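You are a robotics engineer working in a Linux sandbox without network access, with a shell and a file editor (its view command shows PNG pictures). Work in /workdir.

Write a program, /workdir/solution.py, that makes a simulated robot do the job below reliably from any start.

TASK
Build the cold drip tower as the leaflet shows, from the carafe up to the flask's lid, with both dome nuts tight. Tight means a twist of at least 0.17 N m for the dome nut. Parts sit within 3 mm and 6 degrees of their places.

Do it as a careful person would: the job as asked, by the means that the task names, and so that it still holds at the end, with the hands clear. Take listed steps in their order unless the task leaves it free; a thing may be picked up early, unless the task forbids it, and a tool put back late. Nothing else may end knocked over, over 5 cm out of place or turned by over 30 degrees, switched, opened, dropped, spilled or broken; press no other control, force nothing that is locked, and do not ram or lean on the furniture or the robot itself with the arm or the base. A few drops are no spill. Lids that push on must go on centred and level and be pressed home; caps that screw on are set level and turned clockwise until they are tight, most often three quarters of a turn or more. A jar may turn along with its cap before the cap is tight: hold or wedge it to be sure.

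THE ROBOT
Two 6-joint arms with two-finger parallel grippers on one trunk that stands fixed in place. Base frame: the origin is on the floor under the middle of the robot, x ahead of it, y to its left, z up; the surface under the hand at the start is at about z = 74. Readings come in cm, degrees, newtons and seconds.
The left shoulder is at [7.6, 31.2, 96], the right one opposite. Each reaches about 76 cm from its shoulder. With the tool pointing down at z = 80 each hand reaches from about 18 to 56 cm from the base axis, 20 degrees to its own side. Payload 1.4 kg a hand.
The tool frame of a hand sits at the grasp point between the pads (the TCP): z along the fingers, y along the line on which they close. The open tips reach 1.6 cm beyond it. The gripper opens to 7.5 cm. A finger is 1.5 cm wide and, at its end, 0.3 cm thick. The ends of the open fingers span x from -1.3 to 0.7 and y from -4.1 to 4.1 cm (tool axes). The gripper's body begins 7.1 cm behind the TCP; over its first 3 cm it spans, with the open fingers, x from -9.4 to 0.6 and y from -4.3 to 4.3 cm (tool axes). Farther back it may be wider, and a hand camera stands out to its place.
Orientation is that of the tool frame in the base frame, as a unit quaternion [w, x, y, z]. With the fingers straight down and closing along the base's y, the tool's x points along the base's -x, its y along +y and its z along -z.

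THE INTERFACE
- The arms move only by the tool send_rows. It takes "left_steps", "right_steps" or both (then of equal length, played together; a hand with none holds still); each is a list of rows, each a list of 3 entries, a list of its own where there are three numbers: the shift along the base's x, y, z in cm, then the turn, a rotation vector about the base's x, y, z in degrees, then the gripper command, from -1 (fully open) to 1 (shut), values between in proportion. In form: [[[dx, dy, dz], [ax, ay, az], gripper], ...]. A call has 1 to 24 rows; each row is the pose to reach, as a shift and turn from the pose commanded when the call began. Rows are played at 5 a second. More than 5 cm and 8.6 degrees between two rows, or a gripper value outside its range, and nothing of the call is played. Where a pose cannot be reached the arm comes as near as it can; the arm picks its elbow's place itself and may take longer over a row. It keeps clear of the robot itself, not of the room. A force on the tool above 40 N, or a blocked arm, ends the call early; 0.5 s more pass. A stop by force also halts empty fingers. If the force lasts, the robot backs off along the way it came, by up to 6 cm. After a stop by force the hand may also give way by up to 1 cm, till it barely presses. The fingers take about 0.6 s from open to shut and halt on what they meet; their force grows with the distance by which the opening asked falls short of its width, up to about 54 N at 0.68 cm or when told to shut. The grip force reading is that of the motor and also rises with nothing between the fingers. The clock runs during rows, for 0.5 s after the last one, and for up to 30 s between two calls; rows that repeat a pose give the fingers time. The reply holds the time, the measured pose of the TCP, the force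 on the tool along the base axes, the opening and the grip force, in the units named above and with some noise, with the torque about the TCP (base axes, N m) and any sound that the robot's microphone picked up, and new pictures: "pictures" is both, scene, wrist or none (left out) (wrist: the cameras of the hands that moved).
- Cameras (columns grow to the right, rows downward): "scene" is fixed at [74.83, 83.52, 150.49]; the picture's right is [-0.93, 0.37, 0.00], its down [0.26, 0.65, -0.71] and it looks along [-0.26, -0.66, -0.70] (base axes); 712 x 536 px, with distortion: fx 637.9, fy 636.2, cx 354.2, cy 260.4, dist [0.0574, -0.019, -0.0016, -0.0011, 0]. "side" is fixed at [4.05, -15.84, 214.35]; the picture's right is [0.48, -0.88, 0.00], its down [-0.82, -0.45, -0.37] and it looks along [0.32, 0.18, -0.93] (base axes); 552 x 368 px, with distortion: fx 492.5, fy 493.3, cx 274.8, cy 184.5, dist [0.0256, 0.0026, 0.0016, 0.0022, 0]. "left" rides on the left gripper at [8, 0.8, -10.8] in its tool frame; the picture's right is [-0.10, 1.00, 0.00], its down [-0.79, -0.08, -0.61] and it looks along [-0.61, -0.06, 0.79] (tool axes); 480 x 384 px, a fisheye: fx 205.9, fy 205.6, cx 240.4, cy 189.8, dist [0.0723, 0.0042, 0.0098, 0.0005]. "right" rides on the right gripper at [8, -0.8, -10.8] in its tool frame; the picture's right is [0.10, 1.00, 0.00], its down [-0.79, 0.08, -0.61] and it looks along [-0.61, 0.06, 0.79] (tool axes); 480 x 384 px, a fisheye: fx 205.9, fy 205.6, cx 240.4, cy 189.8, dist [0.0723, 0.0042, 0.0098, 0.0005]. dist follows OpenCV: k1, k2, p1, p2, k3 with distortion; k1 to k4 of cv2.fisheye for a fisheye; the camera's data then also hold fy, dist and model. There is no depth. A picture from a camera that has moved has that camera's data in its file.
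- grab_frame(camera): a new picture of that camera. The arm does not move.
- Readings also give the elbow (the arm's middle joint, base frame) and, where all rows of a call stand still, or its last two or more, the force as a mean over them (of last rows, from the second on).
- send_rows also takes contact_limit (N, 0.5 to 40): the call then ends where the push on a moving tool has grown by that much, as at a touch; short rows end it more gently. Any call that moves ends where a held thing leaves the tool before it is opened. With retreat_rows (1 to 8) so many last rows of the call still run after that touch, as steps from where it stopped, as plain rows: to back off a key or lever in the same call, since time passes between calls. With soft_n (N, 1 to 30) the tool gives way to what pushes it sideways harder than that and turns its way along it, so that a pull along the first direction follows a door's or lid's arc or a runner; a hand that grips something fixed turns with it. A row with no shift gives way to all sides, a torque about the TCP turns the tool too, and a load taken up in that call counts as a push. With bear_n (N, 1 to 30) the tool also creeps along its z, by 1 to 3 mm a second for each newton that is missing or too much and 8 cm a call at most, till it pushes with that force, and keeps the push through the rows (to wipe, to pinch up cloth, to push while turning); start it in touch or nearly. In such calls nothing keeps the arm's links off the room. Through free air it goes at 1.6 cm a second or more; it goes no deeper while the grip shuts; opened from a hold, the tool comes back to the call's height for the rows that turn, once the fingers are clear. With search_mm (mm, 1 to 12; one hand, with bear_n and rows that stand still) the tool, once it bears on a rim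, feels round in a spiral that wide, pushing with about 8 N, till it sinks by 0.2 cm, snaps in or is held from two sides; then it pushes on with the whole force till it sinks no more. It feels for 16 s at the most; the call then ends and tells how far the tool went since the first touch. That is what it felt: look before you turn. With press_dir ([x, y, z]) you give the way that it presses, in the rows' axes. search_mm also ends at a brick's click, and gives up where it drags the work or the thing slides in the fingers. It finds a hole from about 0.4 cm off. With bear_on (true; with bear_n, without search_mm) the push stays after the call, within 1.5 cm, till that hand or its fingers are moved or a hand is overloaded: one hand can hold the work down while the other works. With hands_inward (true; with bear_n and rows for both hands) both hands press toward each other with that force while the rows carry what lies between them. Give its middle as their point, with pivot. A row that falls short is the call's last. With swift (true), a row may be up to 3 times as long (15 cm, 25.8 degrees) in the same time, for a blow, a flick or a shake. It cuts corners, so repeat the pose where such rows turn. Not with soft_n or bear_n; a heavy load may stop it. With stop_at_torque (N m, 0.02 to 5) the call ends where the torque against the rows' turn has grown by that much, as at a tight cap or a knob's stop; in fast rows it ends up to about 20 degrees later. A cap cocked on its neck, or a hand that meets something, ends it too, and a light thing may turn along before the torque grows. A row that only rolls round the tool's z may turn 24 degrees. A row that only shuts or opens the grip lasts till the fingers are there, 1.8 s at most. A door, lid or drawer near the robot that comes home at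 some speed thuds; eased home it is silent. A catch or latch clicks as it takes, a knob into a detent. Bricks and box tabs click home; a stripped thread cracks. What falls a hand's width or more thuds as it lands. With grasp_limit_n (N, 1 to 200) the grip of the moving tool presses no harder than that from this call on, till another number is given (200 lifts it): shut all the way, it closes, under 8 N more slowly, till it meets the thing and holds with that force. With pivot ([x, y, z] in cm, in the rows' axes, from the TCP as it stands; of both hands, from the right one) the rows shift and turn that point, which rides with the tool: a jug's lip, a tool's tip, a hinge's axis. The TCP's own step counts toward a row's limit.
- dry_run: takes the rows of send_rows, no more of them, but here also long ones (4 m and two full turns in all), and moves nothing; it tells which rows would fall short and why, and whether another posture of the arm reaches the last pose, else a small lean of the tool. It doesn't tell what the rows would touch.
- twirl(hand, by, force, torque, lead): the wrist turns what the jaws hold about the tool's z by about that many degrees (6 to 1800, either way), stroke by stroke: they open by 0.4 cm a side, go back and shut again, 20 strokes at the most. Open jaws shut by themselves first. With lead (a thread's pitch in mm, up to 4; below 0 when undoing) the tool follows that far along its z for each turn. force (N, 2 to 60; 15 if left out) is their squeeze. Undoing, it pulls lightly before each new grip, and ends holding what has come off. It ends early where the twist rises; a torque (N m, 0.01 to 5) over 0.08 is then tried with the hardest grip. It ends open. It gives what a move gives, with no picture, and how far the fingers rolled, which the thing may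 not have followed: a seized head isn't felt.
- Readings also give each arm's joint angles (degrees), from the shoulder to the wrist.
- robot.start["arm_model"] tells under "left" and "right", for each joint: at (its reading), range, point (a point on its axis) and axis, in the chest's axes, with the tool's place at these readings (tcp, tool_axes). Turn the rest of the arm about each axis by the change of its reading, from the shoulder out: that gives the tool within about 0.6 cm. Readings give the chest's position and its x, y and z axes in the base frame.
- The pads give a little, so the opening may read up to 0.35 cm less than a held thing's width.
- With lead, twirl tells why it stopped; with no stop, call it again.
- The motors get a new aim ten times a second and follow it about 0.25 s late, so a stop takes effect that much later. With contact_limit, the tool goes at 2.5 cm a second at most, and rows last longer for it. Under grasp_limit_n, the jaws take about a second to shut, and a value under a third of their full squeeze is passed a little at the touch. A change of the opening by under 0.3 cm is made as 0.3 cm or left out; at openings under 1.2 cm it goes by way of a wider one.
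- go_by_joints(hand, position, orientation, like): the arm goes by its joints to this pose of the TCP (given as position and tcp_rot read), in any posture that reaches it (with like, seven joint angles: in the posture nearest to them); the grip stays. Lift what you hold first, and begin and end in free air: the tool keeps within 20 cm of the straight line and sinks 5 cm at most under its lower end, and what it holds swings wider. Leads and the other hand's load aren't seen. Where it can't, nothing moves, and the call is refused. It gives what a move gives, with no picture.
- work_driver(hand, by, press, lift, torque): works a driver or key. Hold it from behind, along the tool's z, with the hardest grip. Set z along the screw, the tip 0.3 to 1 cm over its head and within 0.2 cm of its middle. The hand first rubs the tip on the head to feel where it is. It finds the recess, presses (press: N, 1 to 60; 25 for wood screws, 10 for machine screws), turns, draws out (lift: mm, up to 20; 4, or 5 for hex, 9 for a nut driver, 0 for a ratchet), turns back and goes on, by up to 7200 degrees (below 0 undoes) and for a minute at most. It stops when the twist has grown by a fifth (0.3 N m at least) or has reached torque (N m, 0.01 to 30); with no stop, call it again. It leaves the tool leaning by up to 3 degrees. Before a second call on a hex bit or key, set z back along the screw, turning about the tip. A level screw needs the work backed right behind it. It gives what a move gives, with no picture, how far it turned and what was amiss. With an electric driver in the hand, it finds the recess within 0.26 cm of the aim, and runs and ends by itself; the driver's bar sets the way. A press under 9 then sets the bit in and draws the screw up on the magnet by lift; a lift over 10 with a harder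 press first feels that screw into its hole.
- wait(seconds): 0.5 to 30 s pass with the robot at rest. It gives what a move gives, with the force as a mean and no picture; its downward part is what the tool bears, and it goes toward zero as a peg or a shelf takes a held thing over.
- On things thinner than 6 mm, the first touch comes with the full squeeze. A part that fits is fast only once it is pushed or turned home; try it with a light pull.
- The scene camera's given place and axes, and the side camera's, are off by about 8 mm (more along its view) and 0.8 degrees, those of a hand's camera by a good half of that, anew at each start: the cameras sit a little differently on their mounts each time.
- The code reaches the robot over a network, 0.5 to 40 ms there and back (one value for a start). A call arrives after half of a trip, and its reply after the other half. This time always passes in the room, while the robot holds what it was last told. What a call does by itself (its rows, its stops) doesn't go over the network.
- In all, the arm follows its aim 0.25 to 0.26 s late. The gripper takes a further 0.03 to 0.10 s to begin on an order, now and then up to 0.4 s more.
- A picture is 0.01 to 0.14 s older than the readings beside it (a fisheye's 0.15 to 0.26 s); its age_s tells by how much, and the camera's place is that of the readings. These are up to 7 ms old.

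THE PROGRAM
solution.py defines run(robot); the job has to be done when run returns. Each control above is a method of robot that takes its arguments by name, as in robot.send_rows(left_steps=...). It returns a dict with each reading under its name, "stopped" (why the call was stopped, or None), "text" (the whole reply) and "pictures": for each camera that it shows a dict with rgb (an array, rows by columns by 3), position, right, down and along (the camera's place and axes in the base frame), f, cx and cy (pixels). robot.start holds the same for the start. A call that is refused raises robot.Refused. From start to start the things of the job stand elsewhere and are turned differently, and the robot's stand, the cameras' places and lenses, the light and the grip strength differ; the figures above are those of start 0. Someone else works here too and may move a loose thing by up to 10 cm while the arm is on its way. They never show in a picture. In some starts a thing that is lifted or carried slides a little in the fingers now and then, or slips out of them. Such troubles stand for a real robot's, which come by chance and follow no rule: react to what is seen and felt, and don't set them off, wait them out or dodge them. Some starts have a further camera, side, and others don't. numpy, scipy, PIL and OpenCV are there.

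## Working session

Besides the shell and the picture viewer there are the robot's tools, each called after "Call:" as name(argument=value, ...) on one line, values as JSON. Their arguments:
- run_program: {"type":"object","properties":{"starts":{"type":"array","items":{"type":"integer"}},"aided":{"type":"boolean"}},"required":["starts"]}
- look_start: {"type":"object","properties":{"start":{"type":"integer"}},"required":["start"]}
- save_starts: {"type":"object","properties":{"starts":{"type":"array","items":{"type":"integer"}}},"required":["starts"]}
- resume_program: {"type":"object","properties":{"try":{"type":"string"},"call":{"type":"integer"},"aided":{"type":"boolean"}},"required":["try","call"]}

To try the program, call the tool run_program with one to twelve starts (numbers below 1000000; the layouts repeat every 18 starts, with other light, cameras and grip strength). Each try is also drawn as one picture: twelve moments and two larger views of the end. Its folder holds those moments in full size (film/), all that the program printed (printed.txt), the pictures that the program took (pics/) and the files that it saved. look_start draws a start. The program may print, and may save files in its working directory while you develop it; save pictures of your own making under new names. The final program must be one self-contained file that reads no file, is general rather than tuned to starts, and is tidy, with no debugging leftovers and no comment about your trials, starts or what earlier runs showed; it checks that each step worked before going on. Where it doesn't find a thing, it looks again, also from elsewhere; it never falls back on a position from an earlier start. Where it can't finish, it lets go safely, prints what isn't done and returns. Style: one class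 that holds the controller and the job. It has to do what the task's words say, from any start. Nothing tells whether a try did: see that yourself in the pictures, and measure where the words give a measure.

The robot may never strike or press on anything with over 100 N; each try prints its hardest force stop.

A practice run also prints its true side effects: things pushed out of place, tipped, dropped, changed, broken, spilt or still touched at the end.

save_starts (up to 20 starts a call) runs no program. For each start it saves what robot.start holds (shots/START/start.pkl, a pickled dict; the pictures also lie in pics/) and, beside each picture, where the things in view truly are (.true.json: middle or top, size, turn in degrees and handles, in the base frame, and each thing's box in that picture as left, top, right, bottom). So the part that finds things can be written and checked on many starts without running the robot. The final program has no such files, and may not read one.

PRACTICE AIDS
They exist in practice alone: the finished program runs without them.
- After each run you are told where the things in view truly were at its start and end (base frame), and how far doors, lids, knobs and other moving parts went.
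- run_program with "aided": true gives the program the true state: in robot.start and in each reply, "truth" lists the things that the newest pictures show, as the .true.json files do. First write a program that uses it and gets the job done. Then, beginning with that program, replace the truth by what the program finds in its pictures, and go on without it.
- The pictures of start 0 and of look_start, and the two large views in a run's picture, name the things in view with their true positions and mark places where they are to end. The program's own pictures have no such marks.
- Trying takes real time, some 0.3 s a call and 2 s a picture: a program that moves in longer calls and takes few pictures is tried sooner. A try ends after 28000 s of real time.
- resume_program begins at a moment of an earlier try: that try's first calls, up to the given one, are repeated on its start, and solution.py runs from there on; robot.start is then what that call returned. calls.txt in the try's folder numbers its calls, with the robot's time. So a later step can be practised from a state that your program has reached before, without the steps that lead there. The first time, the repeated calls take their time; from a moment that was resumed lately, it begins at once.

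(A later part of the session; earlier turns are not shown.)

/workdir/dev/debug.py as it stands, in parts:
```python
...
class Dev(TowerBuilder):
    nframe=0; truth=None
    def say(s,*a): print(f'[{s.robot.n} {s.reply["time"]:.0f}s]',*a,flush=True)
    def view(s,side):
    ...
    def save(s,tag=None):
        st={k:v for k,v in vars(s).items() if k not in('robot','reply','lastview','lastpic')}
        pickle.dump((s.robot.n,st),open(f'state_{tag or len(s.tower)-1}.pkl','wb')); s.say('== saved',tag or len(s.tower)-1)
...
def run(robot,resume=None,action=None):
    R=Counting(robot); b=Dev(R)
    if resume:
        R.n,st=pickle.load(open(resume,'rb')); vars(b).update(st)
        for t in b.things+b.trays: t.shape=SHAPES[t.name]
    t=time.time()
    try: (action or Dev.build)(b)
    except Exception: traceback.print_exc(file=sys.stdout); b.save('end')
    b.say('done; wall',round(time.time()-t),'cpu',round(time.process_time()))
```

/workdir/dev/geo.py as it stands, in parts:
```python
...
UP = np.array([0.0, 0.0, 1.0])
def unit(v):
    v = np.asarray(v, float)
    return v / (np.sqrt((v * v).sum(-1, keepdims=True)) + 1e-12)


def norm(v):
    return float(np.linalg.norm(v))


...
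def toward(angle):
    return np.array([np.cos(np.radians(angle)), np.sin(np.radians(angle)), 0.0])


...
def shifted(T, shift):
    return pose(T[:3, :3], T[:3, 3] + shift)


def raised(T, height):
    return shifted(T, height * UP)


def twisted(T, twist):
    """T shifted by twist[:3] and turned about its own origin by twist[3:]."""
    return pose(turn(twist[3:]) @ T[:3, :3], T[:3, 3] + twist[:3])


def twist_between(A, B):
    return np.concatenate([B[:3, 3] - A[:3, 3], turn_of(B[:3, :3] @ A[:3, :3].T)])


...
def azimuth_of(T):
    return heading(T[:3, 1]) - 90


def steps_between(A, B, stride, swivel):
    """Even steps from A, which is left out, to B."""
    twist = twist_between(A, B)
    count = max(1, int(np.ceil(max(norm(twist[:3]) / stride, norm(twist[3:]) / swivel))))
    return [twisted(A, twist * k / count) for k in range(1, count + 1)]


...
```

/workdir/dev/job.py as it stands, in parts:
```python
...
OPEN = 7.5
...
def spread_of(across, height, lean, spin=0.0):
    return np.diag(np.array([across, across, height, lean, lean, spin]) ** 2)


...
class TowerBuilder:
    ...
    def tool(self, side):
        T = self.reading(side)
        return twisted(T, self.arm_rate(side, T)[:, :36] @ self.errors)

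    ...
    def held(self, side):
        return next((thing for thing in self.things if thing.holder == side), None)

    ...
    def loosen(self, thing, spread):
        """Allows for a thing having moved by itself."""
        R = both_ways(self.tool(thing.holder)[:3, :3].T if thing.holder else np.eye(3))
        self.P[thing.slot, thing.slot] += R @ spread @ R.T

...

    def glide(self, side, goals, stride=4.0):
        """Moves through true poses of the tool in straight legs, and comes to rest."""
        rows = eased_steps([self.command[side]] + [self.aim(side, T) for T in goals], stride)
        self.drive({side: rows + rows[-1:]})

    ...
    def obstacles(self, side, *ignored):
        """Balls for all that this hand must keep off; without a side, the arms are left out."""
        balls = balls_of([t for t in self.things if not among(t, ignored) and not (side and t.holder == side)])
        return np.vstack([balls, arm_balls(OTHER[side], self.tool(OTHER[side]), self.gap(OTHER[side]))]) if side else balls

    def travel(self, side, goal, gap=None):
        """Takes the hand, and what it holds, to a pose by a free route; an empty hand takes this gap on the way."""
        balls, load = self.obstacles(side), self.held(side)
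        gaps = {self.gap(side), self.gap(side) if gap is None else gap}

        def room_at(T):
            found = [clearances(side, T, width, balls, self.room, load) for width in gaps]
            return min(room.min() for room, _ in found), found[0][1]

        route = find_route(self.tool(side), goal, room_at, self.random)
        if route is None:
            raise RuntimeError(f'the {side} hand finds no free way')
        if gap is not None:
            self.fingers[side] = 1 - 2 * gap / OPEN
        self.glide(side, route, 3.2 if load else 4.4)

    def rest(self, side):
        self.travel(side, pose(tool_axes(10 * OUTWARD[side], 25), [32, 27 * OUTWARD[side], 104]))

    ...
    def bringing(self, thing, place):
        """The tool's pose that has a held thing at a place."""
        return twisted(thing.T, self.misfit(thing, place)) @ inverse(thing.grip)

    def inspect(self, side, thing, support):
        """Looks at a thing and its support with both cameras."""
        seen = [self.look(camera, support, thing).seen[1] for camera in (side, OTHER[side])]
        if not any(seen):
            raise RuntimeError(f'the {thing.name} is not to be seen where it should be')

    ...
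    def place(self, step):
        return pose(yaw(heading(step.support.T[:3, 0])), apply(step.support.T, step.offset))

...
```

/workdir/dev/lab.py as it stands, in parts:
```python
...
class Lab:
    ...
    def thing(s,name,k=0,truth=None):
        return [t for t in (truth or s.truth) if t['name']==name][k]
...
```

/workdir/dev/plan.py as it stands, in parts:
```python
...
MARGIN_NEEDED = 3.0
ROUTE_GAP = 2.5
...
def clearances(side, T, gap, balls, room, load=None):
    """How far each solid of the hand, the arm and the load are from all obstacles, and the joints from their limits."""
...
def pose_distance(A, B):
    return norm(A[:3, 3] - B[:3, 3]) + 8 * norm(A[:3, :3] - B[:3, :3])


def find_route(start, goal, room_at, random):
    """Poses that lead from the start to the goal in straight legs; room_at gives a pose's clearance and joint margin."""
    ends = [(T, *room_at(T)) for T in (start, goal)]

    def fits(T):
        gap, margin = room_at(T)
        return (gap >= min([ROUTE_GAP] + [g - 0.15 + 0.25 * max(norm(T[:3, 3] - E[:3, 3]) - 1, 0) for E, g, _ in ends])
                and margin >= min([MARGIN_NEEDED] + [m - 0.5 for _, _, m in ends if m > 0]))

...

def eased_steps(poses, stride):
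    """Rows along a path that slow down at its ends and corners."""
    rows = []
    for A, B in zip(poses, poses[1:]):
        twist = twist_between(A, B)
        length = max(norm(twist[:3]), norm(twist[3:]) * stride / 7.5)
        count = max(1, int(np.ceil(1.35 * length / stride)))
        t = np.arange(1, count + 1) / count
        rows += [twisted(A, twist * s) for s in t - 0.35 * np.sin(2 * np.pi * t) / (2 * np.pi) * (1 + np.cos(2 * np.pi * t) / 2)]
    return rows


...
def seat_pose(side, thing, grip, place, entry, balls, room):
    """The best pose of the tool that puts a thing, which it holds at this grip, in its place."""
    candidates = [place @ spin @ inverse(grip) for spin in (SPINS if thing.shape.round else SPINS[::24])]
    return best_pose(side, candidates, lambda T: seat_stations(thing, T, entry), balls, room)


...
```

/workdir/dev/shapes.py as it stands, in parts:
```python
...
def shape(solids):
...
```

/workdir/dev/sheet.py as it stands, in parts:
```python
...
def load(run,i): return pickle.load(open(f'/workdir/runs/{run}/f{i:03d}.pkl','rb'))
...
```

Call:
run_program(starts=[4], aided=true)

```text
start 4: the program ran to its end; ended at 35 s after 26 calls; force stops 0; side effects: tower carafe is still touched; picture: runs/011_start4/film.png
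truly, at the start (base frame, cm): drip tower base middle [43.0, 4.6, 87.8], turned 84.0 degrees; small carafe middle [46.5, 45.6, 78.7], turned -89.0 degrees; drip collar middle [37.0, 45.5, 75.5], turned -89.0 degrees; tower shelf middle [54.3, -20.3, 75.9], turned 100.0 degrees; tower shelf middle [41.3, -23.1, 76.2], turned -89.0 degrees; spacer tube middle [33.9, -13.3, 79.6], turned -89.0 degrees; spacer tube middle [34.3, -33.3, 79.6], turned -89.0 degrees; grounds beaker middle [46.7, 37.1, 78.0], turned -89.0 degrees; stem filter middle [37.2, 37.0, 76.7], turned -89.0 degrees; spreader dish middle [37.3, 28.5, 75.2], turned -89.0 degrees; drip valve middle [32.6, -23.3, 76.4], turned -89.0 degrees; flask seal middle [27.6, 41.3, 75.5], turned -89.0 degrees; water flask middle [46.8, 28.6, 79.1], turned -89.0 degrees; flask lid middle [27.7, 32.3, 75.9], turned -89.0 degrees; dome nut middle [28.2, -15.9, 75.6], turned 91.0 degrees; dome nut middle [28.6, -30.9, 75.6], turned 91.0 degrees
truly, at the end (base frame, cm): drip tower base middle [43.0, 4.6, 87.8], turned 84.0 degrees; small carafe middle [46.0, 45.4, 82.3], turned -89.0 degrees; drip collar middle [37.0, 45.5, 75.5], turned -89.0 degrees; tower shelf middle [54.3, -20.3, 75.9], turned 100.0 degrees; tower shelf middle [41.3, -23.1, 76.2], turned -89.0 degrees; spacer tube middle [33.9, -13.3, 79.6], turned -89.0 degrees; spacer tube middle [34.3, -33.3, 79.6], turned -89.0 degrees; grounds beaker middle [46.7, 37.1, 78.0], turned -89.0 degrees; stem filter middle [37.2, 37.0, 76.7], turned -89.0 degrees; spreader dish middle [37.3, 28.5, 75.2], turned -89.0 degrees; drip valve middle [32.6, -23.3, 76.4], turned -89.0 degrees; flask seal middle [27.6, 41.3, 75.5], turned -89.0 degrees; water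 flask middle [46.8, 28.6, 79.1], turned -89.0 degrees; flask lid middle [27.7, 32.3, 75.9], turned -89.0 degrees; dome nut middle [28.2, -15.9, 75.6], turned 91.0 degrees; tower parts tray middle [37.7, 37.0, 75.1], turned -89.0 degrees
seal:0.84/49 seal err[-0.05 -0.47  0.21] lean 1.6/0
[9 11s]   f4 find l ['lid'] lid:0.91/66 lid err[-0.21 -0.58  0.01] lean 0.7/0
[11 14s]   f4 look r base:0.73/220 flas:0.86/46 
[11 14s]   f5 find r ['shelf', 'shelf'] shel:0.95/117 shel:0.99/137 shelf err[ 0.04 -0.29 -0.49] lean 9.8/9 | shelf err[ 0.09 -0.22 -0.52] lean 0.4/0
[11 14s]   f5 find r ['spacer', 'spacer'] spac:1.00/60 spac:0.98/56 spacer err[-0.13 -0.1   0.05] lean 0.1/0 | spacer err[-0.11 -0.32  0.05] lean 0.1/0
[11 14s]   f5 find r ['valve'] valv:0.93/60 valve err[-0.06 -0.3  -0.02] lean 0.2/0
[11 14s]   f5 find r ['nut', 'nut'] nut:1.00/44 nut:1.00/42 nut err[ 0.04 -0.26 -0.02] lean 0.0/0 | nut err[-0.03 -0.24 -0.02] lean 0.0/0
[11 14s] == saved 0
[11 14s] pick carafe left az -5 tilt 45
[13 18s]   f5 look l coll:- beak:0.93/146 filt:0.96/23 flas:0.89/101 cara:0.91/145 err[-0.06 -0.67 -0.01] lean 0.4/0
[17 22s]   f6 look l filt:0.84/73 coll:1.00/84 beak:0.79/84 flas:0.95/109 cara:0.90/94 err[-0.02 -0.7   0.  ] lean 0.4/0
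[25 30s]   f7 look l coll:1.00/67 filt:1.00/59 beak:0.86/140 flas:0.89/96 cara:0.85/102 err[ 0.02 -0.8   0.12] lean 0.8/1
[25 30s]  gap 5.72 grip moved [-0.17 -0.07  0.01  0.17 -1.26 -0.1 ]
[25 30s] seat carafe
Traceback (most recent call last):
  File "/workdir/dev/debug.py", line 72, in run
    try: (action or Dev.build)(b)
         ~~~~~~~~~~~~~~~~~~~~~^^^
  File "/workdir/dev/job.py", line 576, in build
    self.add_part(*part)
    ~~~~~~~~~~~~~^^^^^^^
  File "/workdir/dev/debug.py", line 59, in add_part
    def add_part(s,*a): s.save(); super().add_part(*a)
                                  ~~~~~~~~~~~~~~~~^^^^
  File "/workdir/dev/job.py", line 521, in add_part
    return self.transfer(name, step)
           ~~~~~~~~~~~~~^^^^^^^^^^^^
  File "/workdir/dev/job.py", line 533, in transfer
    self.seat(plan.side, thing, step)
    ~~~~~~~~~^^^^^^^^^^^^^^^^^^^^^^^^
  File "/workdir/dev/debug.py", line 47, in seat
    def seat(s,side,thing,step): s.step=step; s.say('seat',thing.name); return super().seat(side,thing,step)
                                                                               ~~~~~~~~~~~~^^^^^^^^^^^^^^^^^
  File "/workdir/dev/job.py", line 469, in seat
    self.travel(side, raised(T, step.entry + 2))
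    ~~~~~~~~~~~^^^^^^^^^^^^^^^^^^^^^^^^^^^^^^^^^
  File "/workdir/dev/job.py", line 335, in travel
    raise RuntimeError(f'the {side} hand finds no free way')
RuntimeError: the left hand finds no free way
[26 34s] == saved end
[26 34s] done; wall 36 cpu 9
```

```bash
cd /workdir/dev && python3 - <<'EOF'
s=open('debug.py').read()
s=s.replace("""print(f'[{s.robot.n} {s.reply["time"]:.0f}s]',*a,flush=True)""","""print(f'[{s.robot.n} {s.reply["time"]:.0f}s]',*a,file=open('log.txt','a'))""")
s=s.replace("if k not in('robot','reply','lastview','lastpic')}","if k not in('robot','reply','lastview','lastpic')}; st['old_reply']={k:x for k,x in s.reply.items() if k not in('pictures','truth')}")
s=s.replace("except Exception: traceback.print_exc(file=sys.stdout); b.save('end')","except Exception as e: traceback.print_exc(file=open('log.txt','a')); print(repr(e),'at part',len(b.tower)); b.save('end')")
s=s.replace("b.say('done; wall',round(time.time()-t),'cpu',round(time.process_time()))","print('parts',len(b.tower)-1,'wall',round(time.time()-t),'cpu',round(time.process_time()))")
s+='''def offline(path):
    n,st=pickle.load(open(path,'rb')); b=Dev.__new__(Dev); vars(b).update(st); b.reply=st.get('old_reply'); b.robot=Record(n=n)
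    for t in b.things+b.trays: t.shape=SHAPES[t.name]
    return b
'''
open('debug.py','w').write(s)
EOF
cat > t1.py <<'EOF'
from debug import *
b=offline('/workdir/runs/011_start4/state_end.pkl')
b.reply=dv.load('011_start4',7)['read']; T=b.command['right']; b.reply['right_position']=T[:3,3]; b.reply['right_tcp_rot']=np.roll(Rotation.from_matrix(T[:3,:3]).as_quat(),1)
th=b.held('left'); st=b.step
sc,T=seat_pose('left',th,th.grip,b.place(st),st.entry,b.obstacles(None,th),b.room)
print(sc,T[:3,3],azimuth_of(T),'watcher',b.tool('right')[:3,3],azimuth_of(b.tool('right')))
balls=b.obstacles('left')
for X in steps_between(b.tool('left'),raised(T,2.45),4,10): print(X[:3,3],*clearances('left',X,5.7,balls,b.room,th))
print(clearances('left',b.tool('left'),5.7,balls,b.room,th))
EOF
python3 t1.py
```

```text
1.1685679706115628 [42.09  3.83 80.47] -6.4389544137962105 watcher [41.6  -9.98 87.06] 87.78092926153943
[45.11 41.   82.78] [ 0.52  4.53  1.32  4.54  4.83  5.64  5.43  6.79  8.89  6.84  5.84  9.   -1.09] 44.59321615131171
[44.81 37.28 82.79] [ 0.19  0.82  1.43  1.92  3.78  4.79  4.77  5.98  7.88  6.8   5.8   9.   -1.4 ] 40.6514559558008
[44.51 33.57 82.81] [-0.01  0.92  0.77  1.18  3.74  4.75  4.34  5.94  7.84  6.87  5.87  9.   -2.54] 37.830552954666786
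[44.2  29.85 82.82] [-0.06  0.7   0.26  1.78  3.69  3.88  4.29  5.89  7.79  6.83  5.83  9.   -2.58] 36.195160095945425
[43.9  26.13 82.83] [ 1.78 -0.36  1.89  0.26  3.98  3.64  4.24  5.84  7.74  7.41  6.71  9.   -2.47] 35.789868896163256
[43.6  22.42 82.85] [ 4.82 -0.19  5.51  0.52  5.62  3.59  4.19  5.79  7.69  8.13  7.13  8.78  0.13] 36.626074929103225
[43.3  18.7  82.86] [2.71 3.17 1.29 3.3  1.29 3.58 3.19 1.89 3.69 5.49 7.08 5.78 1.96] 38.67850811454147
[43.   14.98 82.88] [-0.78  3.84 -1.15  5.09 -0.96  5.51 -0.15 -1.1   0.8   4.72  7.81  3.66 -0.26] 41.892725424346054
[42.7  11.27 82.89] [ 2.37  1.78  2.37  1.78  2.38  1.78 -1.07 -1.18  0.72  4.66  7.73  3.18 -3.22] 46.20076777236295
[42.4   7.55 82.91] [ 3.68 -0.28  5.14 -1.13  6.1  -1.    0.46 -1.23  0.61  4.6   7.63  4.59  0.35] 51.54021372289817
[42.09  3.83 82.92] [3.31 3.26 1.93 1.9  1.56 1.5  3.79 2.5  4.3  6.1  7.54 5.49 1.99] 57.873220918037106
(array([2.28, 6.72, 3.03, 8.03, 4.87, 7.9 , 5.47, 6.78, 8.88, 6.88, 5.88, 9.  , 2.49]), np.float64(49.58953049027352))
```

```bash
cd /workdir/dev && python3 - <<'EOF'
s=open('plan.py').read()
s=s.replace('''def find_route(start''','''def way_out(T, room_at):
    """The nearest pose in the open that a straight move up or back reaches from T, or T itself."""
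    gap, margin = room_at(T)
    back, ways = -toward(azimuth_of(T)), []
    for direction in (UP, unit(2 * UP + back), unit(UP + back), unit(UP + 3 * back), back):
        for distance in np.arange(0, 20, 0.75):
            here, free = room_at(shifted(T, distance * direction))
            if here < min(gap - 0.15, 1.0) or free < min(margin - 0.5, MARGIN_NEEDED):
                break
            if here >= ROUTE_GAP + 0.2:
                ways.append(distance * direction)
                break
    return shifted(T, min(ways, key=norm, default=0))


def find_route(start''')
s=s.replace('''def eased_steps(poses, stride):''','''def eased_steps(poses, strides):''')
s=s.replace('''    for A, B in zip(poses, poses[1:]):
        twist = twist_between(A, B)
        length = max(norm(twist[:3]), norm(twist[3:]) * stride / 7.5)
        count = max(1, int(np.ceil(1.35 * length / stride)))
        t = np.arange(1, count + 1) / count
        rows += [twisted(A, twist * s) for s in t - 0.35 * np.sin(2 * np.pi * t) / (2 * np.pi) * (1 + np.cos(2 * np.pi * t) / 2)]
''','''    for A, B, stride in zip(poses, poses[1:], np.broadcast_to(strides, len(poses) - 1)):
        twist = twist_between(A, B)
        count = max(1, int(np.ceil(1.5 * max(norm(twist[:3]) / stride, norm(twist[3:]) / 8))))
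        rows += [twisted(A, twist * t * t * (3 - 2 * t)) for t in np.arange(1, count + 1) / count]
''')
open('plan.py','w').write(s)
s=open('job.py').read()
a=s.index("    def travel(self"); b=s.index("    def rest(self")
s=s[:a]+'''    def travel(self, side, goal, gap=None, stop_outside=False):
        """Takes the hand, and what it holds, to a pose by a free route; an empty hand takes this gap on the way.
        Into and out of narrow places it goes straight and slowly, and it may be asked to stop before the last of them."""
        balls, load = self.obstacles(side), self.held(side)
        gaps = {self.gap(side), self.gap(side) if gap is None else gap}

        def room_at(T, widths=gaps):
            found = [clearances(side, T, width, balls, self.room, load) for width in widths]
            return min(room.min() for room, _ in found), found[0][1]

        start = self.tool(side)
        first, last = way_out(start, lambda T: room_at(T, [self.gap(side)])), way_out(goal, room_at)
        route = find_route(first, last, room_at, self.random)
        if route is None:
            raise RuntimeError(f'the {side} hand finds no free way')
        legs = [(T, 3.6 if load else 4.8) for T in route] + [(goal, 2.2)] * (pose_distance(last, goal) > 0 and not stop_outside)
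        if pose_distance(start, first) > 0 and gap is not None:
            self.glide(side, [first], 2.2)
        elif pose_distance(start, first) > 0:
            legs.insert(0, (first, 2.2))
        if gap is not None:
            self.fingers[side] = 1 - 2 * gap / OPEN
        self.glide(side, *zip(*legs))

'''+s[b:]
s=s.replace('''        self.travel(side, raised(T, step.entry + 2))
        self.loosen(thing, spread_of(0.15, 0.15, 2, 0 if thing.shape.round else 1.5))
        self.inspect(side, thing, step.support)
''','''        self.travel(side, raised(T, step.entry + 2), stop_outside=True)
        self.loosen(thing, spread_of(0.15, 0.15, 2, 0 if thing.shape.round else 1.5))
        self.inspect(side, thing, step.support)
        self.glide(side, [self.bringing(thing, raised(self.place(step), step.entry + height)) for height in (2, 1.2)], 2.2)
''')
s=s.replace("def glide(self, side, goals, stride=4.0):","def glide(self, side, goals, strides):").replace("for T in goals], stride)","for T in goals], strides)")
open('job.py','w').write(s)
EOF
python3 -c "import debug"
```

```text
(no output)
```

Call:
run_program(starts=[4], aided=true)

```text
start 4: the program ran to its end; ended at 220 s after 212 calls; force stops 0; side effects: tower beaker is still touched; tower filter is still touched; picture: runs/012_start4/film.png
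truly, at the start (base frame, cm): drip tower base middle [43.0, 4.6, 87.8], turned 84.0 degrees; small carafe middle [46.5, 45.6, 78.7], turned -89.0 degrees; drip collar middle [37.0, 45.5, 75.5], turned -89.0 degrees; tower shelf middle [54.3, -20.3, 75.9], turned 100.0 degrees; tower shelf middle [41.3, -23.1, 76.2], turned -89.0 degrees; spacer tube middle [33.9, -13.3, 79.6], turned -89.0 degrees; spacer tube middle [34.3, -33.3, 79.6], turned -89.0 degrees; grounds beaker middle [46.7, 37.1, 78.0], turned -89.0 degrees; stem filter middle [37.2, 37.0, 76.7], turned -89.0 degrees; spreader dish middle [37.3, 28.5, 75.2], turned -89.0 degrees; drip valve middle [32.6, -23.3, 76.4], turned -89.0 degrees; flask seal middle [27.6, 41.3, 75.5], turned -89.0 degrees; water flask middle [46.8, 28.6, 79.1], turned -89.0 degrees; flask lid middle [27.7, 32.3, 75.9], turned -89.0 degrees; dome nut middle [28.2, -15.9, 75.6], turned 91.0 degrees; dome nut middle [28.6, -30.9, 75.6], turned 91.0 degrees
truly, at the end (base frame, cm): drip tower base middle [43.0, 4.6, 87.8], turned 84.0 degrees; small carafe middle [43.1, 4.6, 79.9], turned -78.0 degrees; drip collar middle [43.1, 4.6, 84.4], turned -106.0 degrees; tower shelf middle [54.3, -20.3, 75.9], turned 100.0 degrees; tower shelf middle [43.0, 4.6, 88.2], turned -96.0 degrees; spacer tube middle [33.9, -13.3, 79.6], turned -89.0 degrees; spacer tube middle [34.3, -33.3, 79.6], turned -89.0 degrees; grounds beaker middle [42.5, 4.8, 91.3], turned -62.0 degrees; stem filter middle [42.9, 4.6, 95.0], turned -116.0 degrees; spreader dish middle [37.3, 28.5, 75.2], turned -89.0 degrees; drip valve middle [32.6, -23.3, 76.4], turned -89.0 degrees; flask seal middle [27.6, 41.3, 75.5], turned -89.0 degrees; water flask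 middle [46.8, 28.6, 79.1], turned -89.0 degrees; flask lid middle [27.7, 32.3, 75.9], turned -89.0 degrees; dome nut middle [28.2, -15.9, 75.6], turned 91.0 degrees; dome nut middle [28.6, -30.9, 75.6], turned 91.0 degrees
RuntimeError('the filter is not to be seen where it should be') at part 5
parts 4 wall 269 cpu 22
```

```bash
cd /workdir/runs/012_start4 && grep -v " find " log.txt | grep -v "f[0-9]* look" | cut -c1-210 | head -90
```

```text
[11 14s] == saved 0
[11 14s] pick carafe left az -19 tilt 45
[25 31s]  gap 5.77 grip moved [-0.01 -0.06 -0.14  0.26 -1.26 -0.7 ]
[25 31s] seat carafe
[30 44s]    miss [ 8.4  -1.77 -8.62 -2.17 -3.03  0.  ] true [-8.4  1.7 10.4] F [-0.3, 2.1, -0.4] lag [ 0.28 -0.13  0.36] gap 5.77
[38 52s]    miss [ 0.17 -0.03 -0.91 -0.34 -0.92  0.  ] true [-0.3  0.1  2.7] F [0.7, -1.3, -1.3] lag [ 0.43 -0.17  0.9 ] gap 5.77
[45 56s]    miss [ 0.   -0.03 -0.9   0.12  0.09 -0.  ] true [-0.2  0.1  2.7] F [-0.2, -0.2, -1.1] lag [ 0.46 -0.27  0.81] gap 5.77
[48 58s]    miss [-0.23  0.18 -0.25  0.42  0.5  -0.  ] true [ 0.  -0.1  2.1] F [-0.6, -0.2, -0.6] lag [ 0.26 -0.02  0.21] gap 5.77
[55 63s]    miss [-0.01 -0.03 -1.13  0.15  0.02 -0.  ] true [-0.2  0.1  3. ] F [1.7, -1.6, -0.4] lag [ 0.25 -0.2   0.55] gap 5.77
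[58 64s]    miss [-0.11  0.02 -0.13 -0.01  0.31  0.  ] true [-0.1  0.1  2. ] F [1.1, -0.5, -0.4] lag [ 0.2  -0.05  0.12] gap 5.77
[61 66s]    miss [-0.17  0.11  0.12  0.37  0.71 -0.  ] true [0.  0.  1.7] F [0.1, 0.1, -0.3] lag [ 0.07  0.04 -0.08] gap 5.77
[61 66s] let go
[65 69s]    miss [ 0.04  0.02  0.24 -0.41  0.02  0.  ] true [0.  0.  1.6] F [2.2, -0.7, -0.6] lag [-0.15 -0.13  0.25] gap 7.25
[65 69s] == saved 1
[65 69s] pick collar left az 1 tilt 36
[80 87s]  gap 4.91 grip moved [ 0.05  0.01  0.03  0.13  0.24 -0.18]
[80 87s] seat collar
[85 96s]    miss [ 7.   -2.02 -9.66 -0.5   1.04  0.  ] true [-6.9  1.9 17.1] F [-0.7, 1.6, 0.0] lag [ 0.26 -0.19  0.14] gap 4.91
[89 100s]    miss [-0.02  0.02 -1.33 -0.62 -0.87  0.  ] true [ 0.1 -0.1  8.9] F [0.2, -0.3, -0.1] lag [ 0.04  0.2  -0.11] gap 4.91
[92 102s]    miss [-0.1   0.06 -0.14  0.33 -0.82  0.  ] true [0.2 0.  7.7] F [-0.7, -0.9, 4.3] lag [-0.14  0.22 -0.65] gap 4.91
[95 103s]    miss [-0.2   0.05 -0.09 -0.13 -0.86  0.  ] true [0.2 0.  7.7] F [-1.5, 0.2, 5.8] lag [-0.29  0.27 -1.09] gap 4.91
[95 103s] let go
[99 106s]    miss [-0.03 -0.02 -0.04 -0.44 -0.02  0.  ] true [0.  0.  7.7] F [1.4, -2.4, -0.9] lag [-0.16 -0.04  0.23] gap 6.42
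[99 106s] == saved 2
[99 106s] pick shelf right az 23 tilt 33
[113 125s]  gap 2.6 grip moved [-0.2   0.01  0.33  0.75 -0.49  0.97]
[113 125s] seat shelf
[117 135s]    miss [  1.32   1.08 -17.33   0.56  -0.29  -0.08] true [-1.2 -1.1 30.9] F [-0.8, 0.1, -1.2] lag [ 0.1   0.46 -0.11] gap 2.6
[123 139s]    miss [  0.05  -0.01 -14.85  -0.03   0.17  -0.08] true [ 0.1  0.  28.4] F [-0.5, -0.3, -1.0] lag [0.18 0.13 0.43] gap 2.6
[126 141s]    miss [ -0.01  -0.06 -12.72   0.01   0.25  -0.05] true [ 0.1  0.1 26.2] F [1.6, 2.1, 1.4] lag [0.15 0.08 0.45] gap 2.6
[129 143s]    miss [ 0.08  0.04 -7.4   0.13  0.21 -0.02] true [ 0.   0.  20.9] F [1.1, 2.5, -0.1] lag [0.17 0.12 0.78] gap 2.6
[132 146s]    miss [-0.02  0.02 -3.29 -0.57  0.62 -0.11] true [ 0.1  0.  16.8] F [0.6, 0.4, -0.7] lag [ 0.15  0.11 -0.1 ] gap 2.6
[135 147s]    miss [-0.04  0.02  0.03 -0.18  0.16  0.13] true [ 0.1  0.  13.5] F [-0.9, 0.5, 2.1] lag [ 0.18 -0.   -0.38] gap 2.6
[135 147s] let go
[139 151s]    miss [-0.07 -0.02  0.05 -0.08  0.39  0.04] true [ 0.1  0.  13.5] F [2.2, 1.0, 0.7] lag [-0.08 -0.01  0.02] gap 0.86
[139 151s] == saved 3
[139 151s] pick beaker left az -29 tilt 45
[151 165s]  gap 5.51 grip moved [-0.04  0.07 -0.06 -0.4   0.07  0.18]
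[151 165s] seat beaker
[156 177s]    miss [ 2.17 -0.45 -4.14 -0.44 -1.01  0.  ] true [-2.1  0.5  4.2] F [-1.6, 1.1, -0.4] lag [ 0.24 -0.43  0.58] gap 5.51
[160 179s]    miss [ 0.16  0.08 -1.84 -0.09 -0.47  0.  ] true [-0.2  0.   1.9] F [-0.1, 0.6, -1.0] lag [ 0.22 -0.14  0.1 ] gap 5.51
[167 184s]    miss [-0.03  0.05 -1.57 -0.11 -0.01  0.  ] true [0.  0.  1.6] F [0.8, -2.2, -0.8] lag [ 0.29 -0.09  0.51] gap 5.51
[170 186s]    miss [-0.2   0.09 -0.81  0.01  0.45 -0.  ] true [0.2 0.  0.9] F [-1.1, 1.1, 4.1] lag [ 0.13  0.05 -0.4 ] gap 5.51
[173 188s]    miss [-0.34  0.19 -0.89  0.4  -1.77  0.  ] true [ 0.4 -0.1  1. ] F [-4.2, 2.9, 5.9] lag [-0.18  0.12 -1.47] gap 5.49
[176 190s]    miss [-0.94  0.35 -0.54  2.72 -0.86  0.  ] true [ 0.7 -0.1  1.1] F [-4.7, 2.4, 11.2] lag [-0.7   0.34 -2.63] gap 5.49
[179 191s]    miss [-1.01  0.36 -0.41  3.74  0.48 -0.  ] true [ 0.6 -0.1  0.9] F [-3.6, 2.2, 9.4] lag [-1.18  0.62 -3.42] gap 5.49
[182 193s]    miss [-0.8   0.18  0.61  5.22  0.19 -0.  ] true [ 0.4 -0.1  0. ] F [0.3, 0.7, 4.1] lag [-1.58  0.99 -3.18] gap 5.49
[182 193s] let go
[183 194s] CUT left hand out of reach, approached as far as the arm can
[186 196s]    miss [ 0.09  0.06  0.08  0.14  0.45 -0.  ] true [-0.1  0.   0. ] F [1.3, -0.8, 0.3] lag [ 1.43 -0.66  3.67] gap 6.97
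[186 196s] == saved 4
[186 196s] pick filter left az 14 tilt 26
[195 207s]  gap 1.3 grip moved [0.2  0.   0.06 0.41 0.45 0.18]
[195 207s] seat filter
[200 216s]    miss [ 2.01 -0.3  -5.81  0.46 -0.3   0.  ] true [-2.    0.3   7.25] F [-3.0, 1.0, 1.2] lag [ 1.96 -0.72  2.48] gap 1.3
[203 217s]    miss [ 1.79 -0.24 -5.79  1.04  0.59 -0.  ] true [-1.9   0.3   7.25] F [0.3, -3.0, 8.8] lag [ 1.88 -0.34  1.07] gap 1.3
[205 217s]    miss [ 1.83 -0.26 -5.79  0.73  0.38 -0.  ] true [-1.9   0.3   7.25] F [0.3, -3.0, 8.8] lag [ 1.88 -0.34  1.07] gap 1.3
[207 217s]    miss [ 1.84 -0.27 -5.8   0.57  0.25 -0.  ] true [-1.9   0.3   7.25] F [0.3, -3.0, 8.8] lag [ 1.88 -0.34  1.07] gap 1.3
[209 217s]    miss [ 1.85 -0.28 -5.8   0.46  0.13 -0.  ] true [-1.9   0.3   7.25] F [0.3, -3.0, 8.8] lag [ 1.88 -0.34  1.07] gap 1.3
Traceback (most recent call last):
  File "/workdir/dev/debug.py", line 72, in run
    try: (action or Dev.build)(b)
         ~~~~~~~~~~~~~~~~~~~~~^^^
  File "/workdir/dev/job.py", line 585, in build
    self.add_part(*part)
    ~~~~~~~~~~~~~^^^^^^^
  File "/workdir/dev/debug.py", line 59, in add_part
    def add_part(s,*a): s.save(); super().add_part(*a)
                                  ~~~~~~~~~~~~~~~~^^^^
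  File "/workdir/dev/job.py", line 530, in add_part
    return self.transfer(name, step)
           ~~~~~~~~~~~~~^^^^^^^^^^^^
  File "/workdir/dev/job.py", line 542, in transfer
    self.seat(plan.side, thing, step)
    ~~~~~~~~~^^^^^^^^^^^^^^^^^^^^^^^^
  File "/workdir/dev/debug.py", line 47, in seat
    def seat(s,side,thing,step): s.step=step; s.say('seat',thing.name); return super().seat(side,thing,step)
                                                                               ~~~~~~~~~~~~^^^^^^^^^^^^^^^^^
  File "/workdir/dev/job.py", line 491, in seat
    self.inspect(side, thing, step.support)
    ~~~~~~~~~~~~^^^^^^^^^^^^^^^^^^^^^^^^^^^
  File "/workdir/dev/debug.py", line 44, in inspect
    super().inspect(side,thing,support)
    ~~~~~~~~~~~~~~~^^^^^^^^^^^^^^^^^^^^
  File "/workdir/dev/job.py", line 468, in inspect
    raise RuntimeError(f'the {thing.name} is not to be seen where it should be')
RuntimeError: the filter is not to be seen where it should be
[212 220s] == saved end
```

View /workdir/runs/012_start4/film.png

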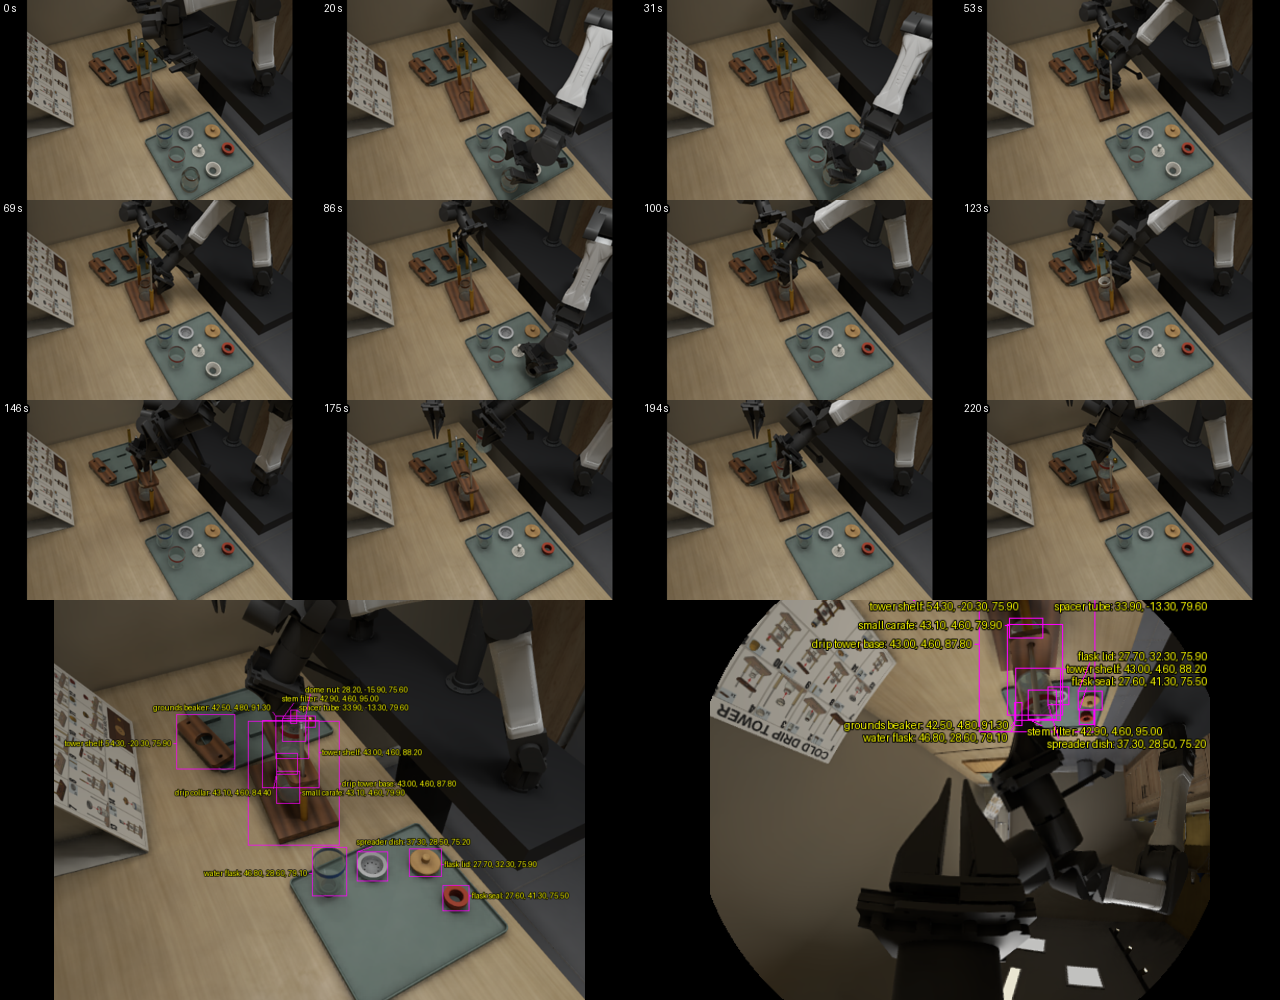

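```bash
cd /workdir; wc -l dev/*.py; ls runs
```

```text
    50 dev/arm.py
    16 dev/cache.py
    59 dev/cam.py
    78 dev/debug.py
    94 dev/dv.py
    22 dev/errmodel.py
    53 dev/fitfingers.py
    28 dev/fitshape.py
   122 dev/geo.py
   585 dev/job.py
    59 dev/kin.py
    48 dev/lab.py
    13 dev/parts_view.py
   241 dev/plan.py
   169 dev/shapes.py
    16 dev/sheet.py
     9 dev/t1.py
    24 dev/t2.py
   322 dev/vision.py
    33 dev/world.py
  2041 total
002_start0
003_start0
004_start0
005_start6
006_start0
007_start12
008_start0
009_start18
009_start19
009_start20
009_start21
009_start22
009_start23
009_start24
009_start25
009_start26
010_start4
011_start4
012_start4
```

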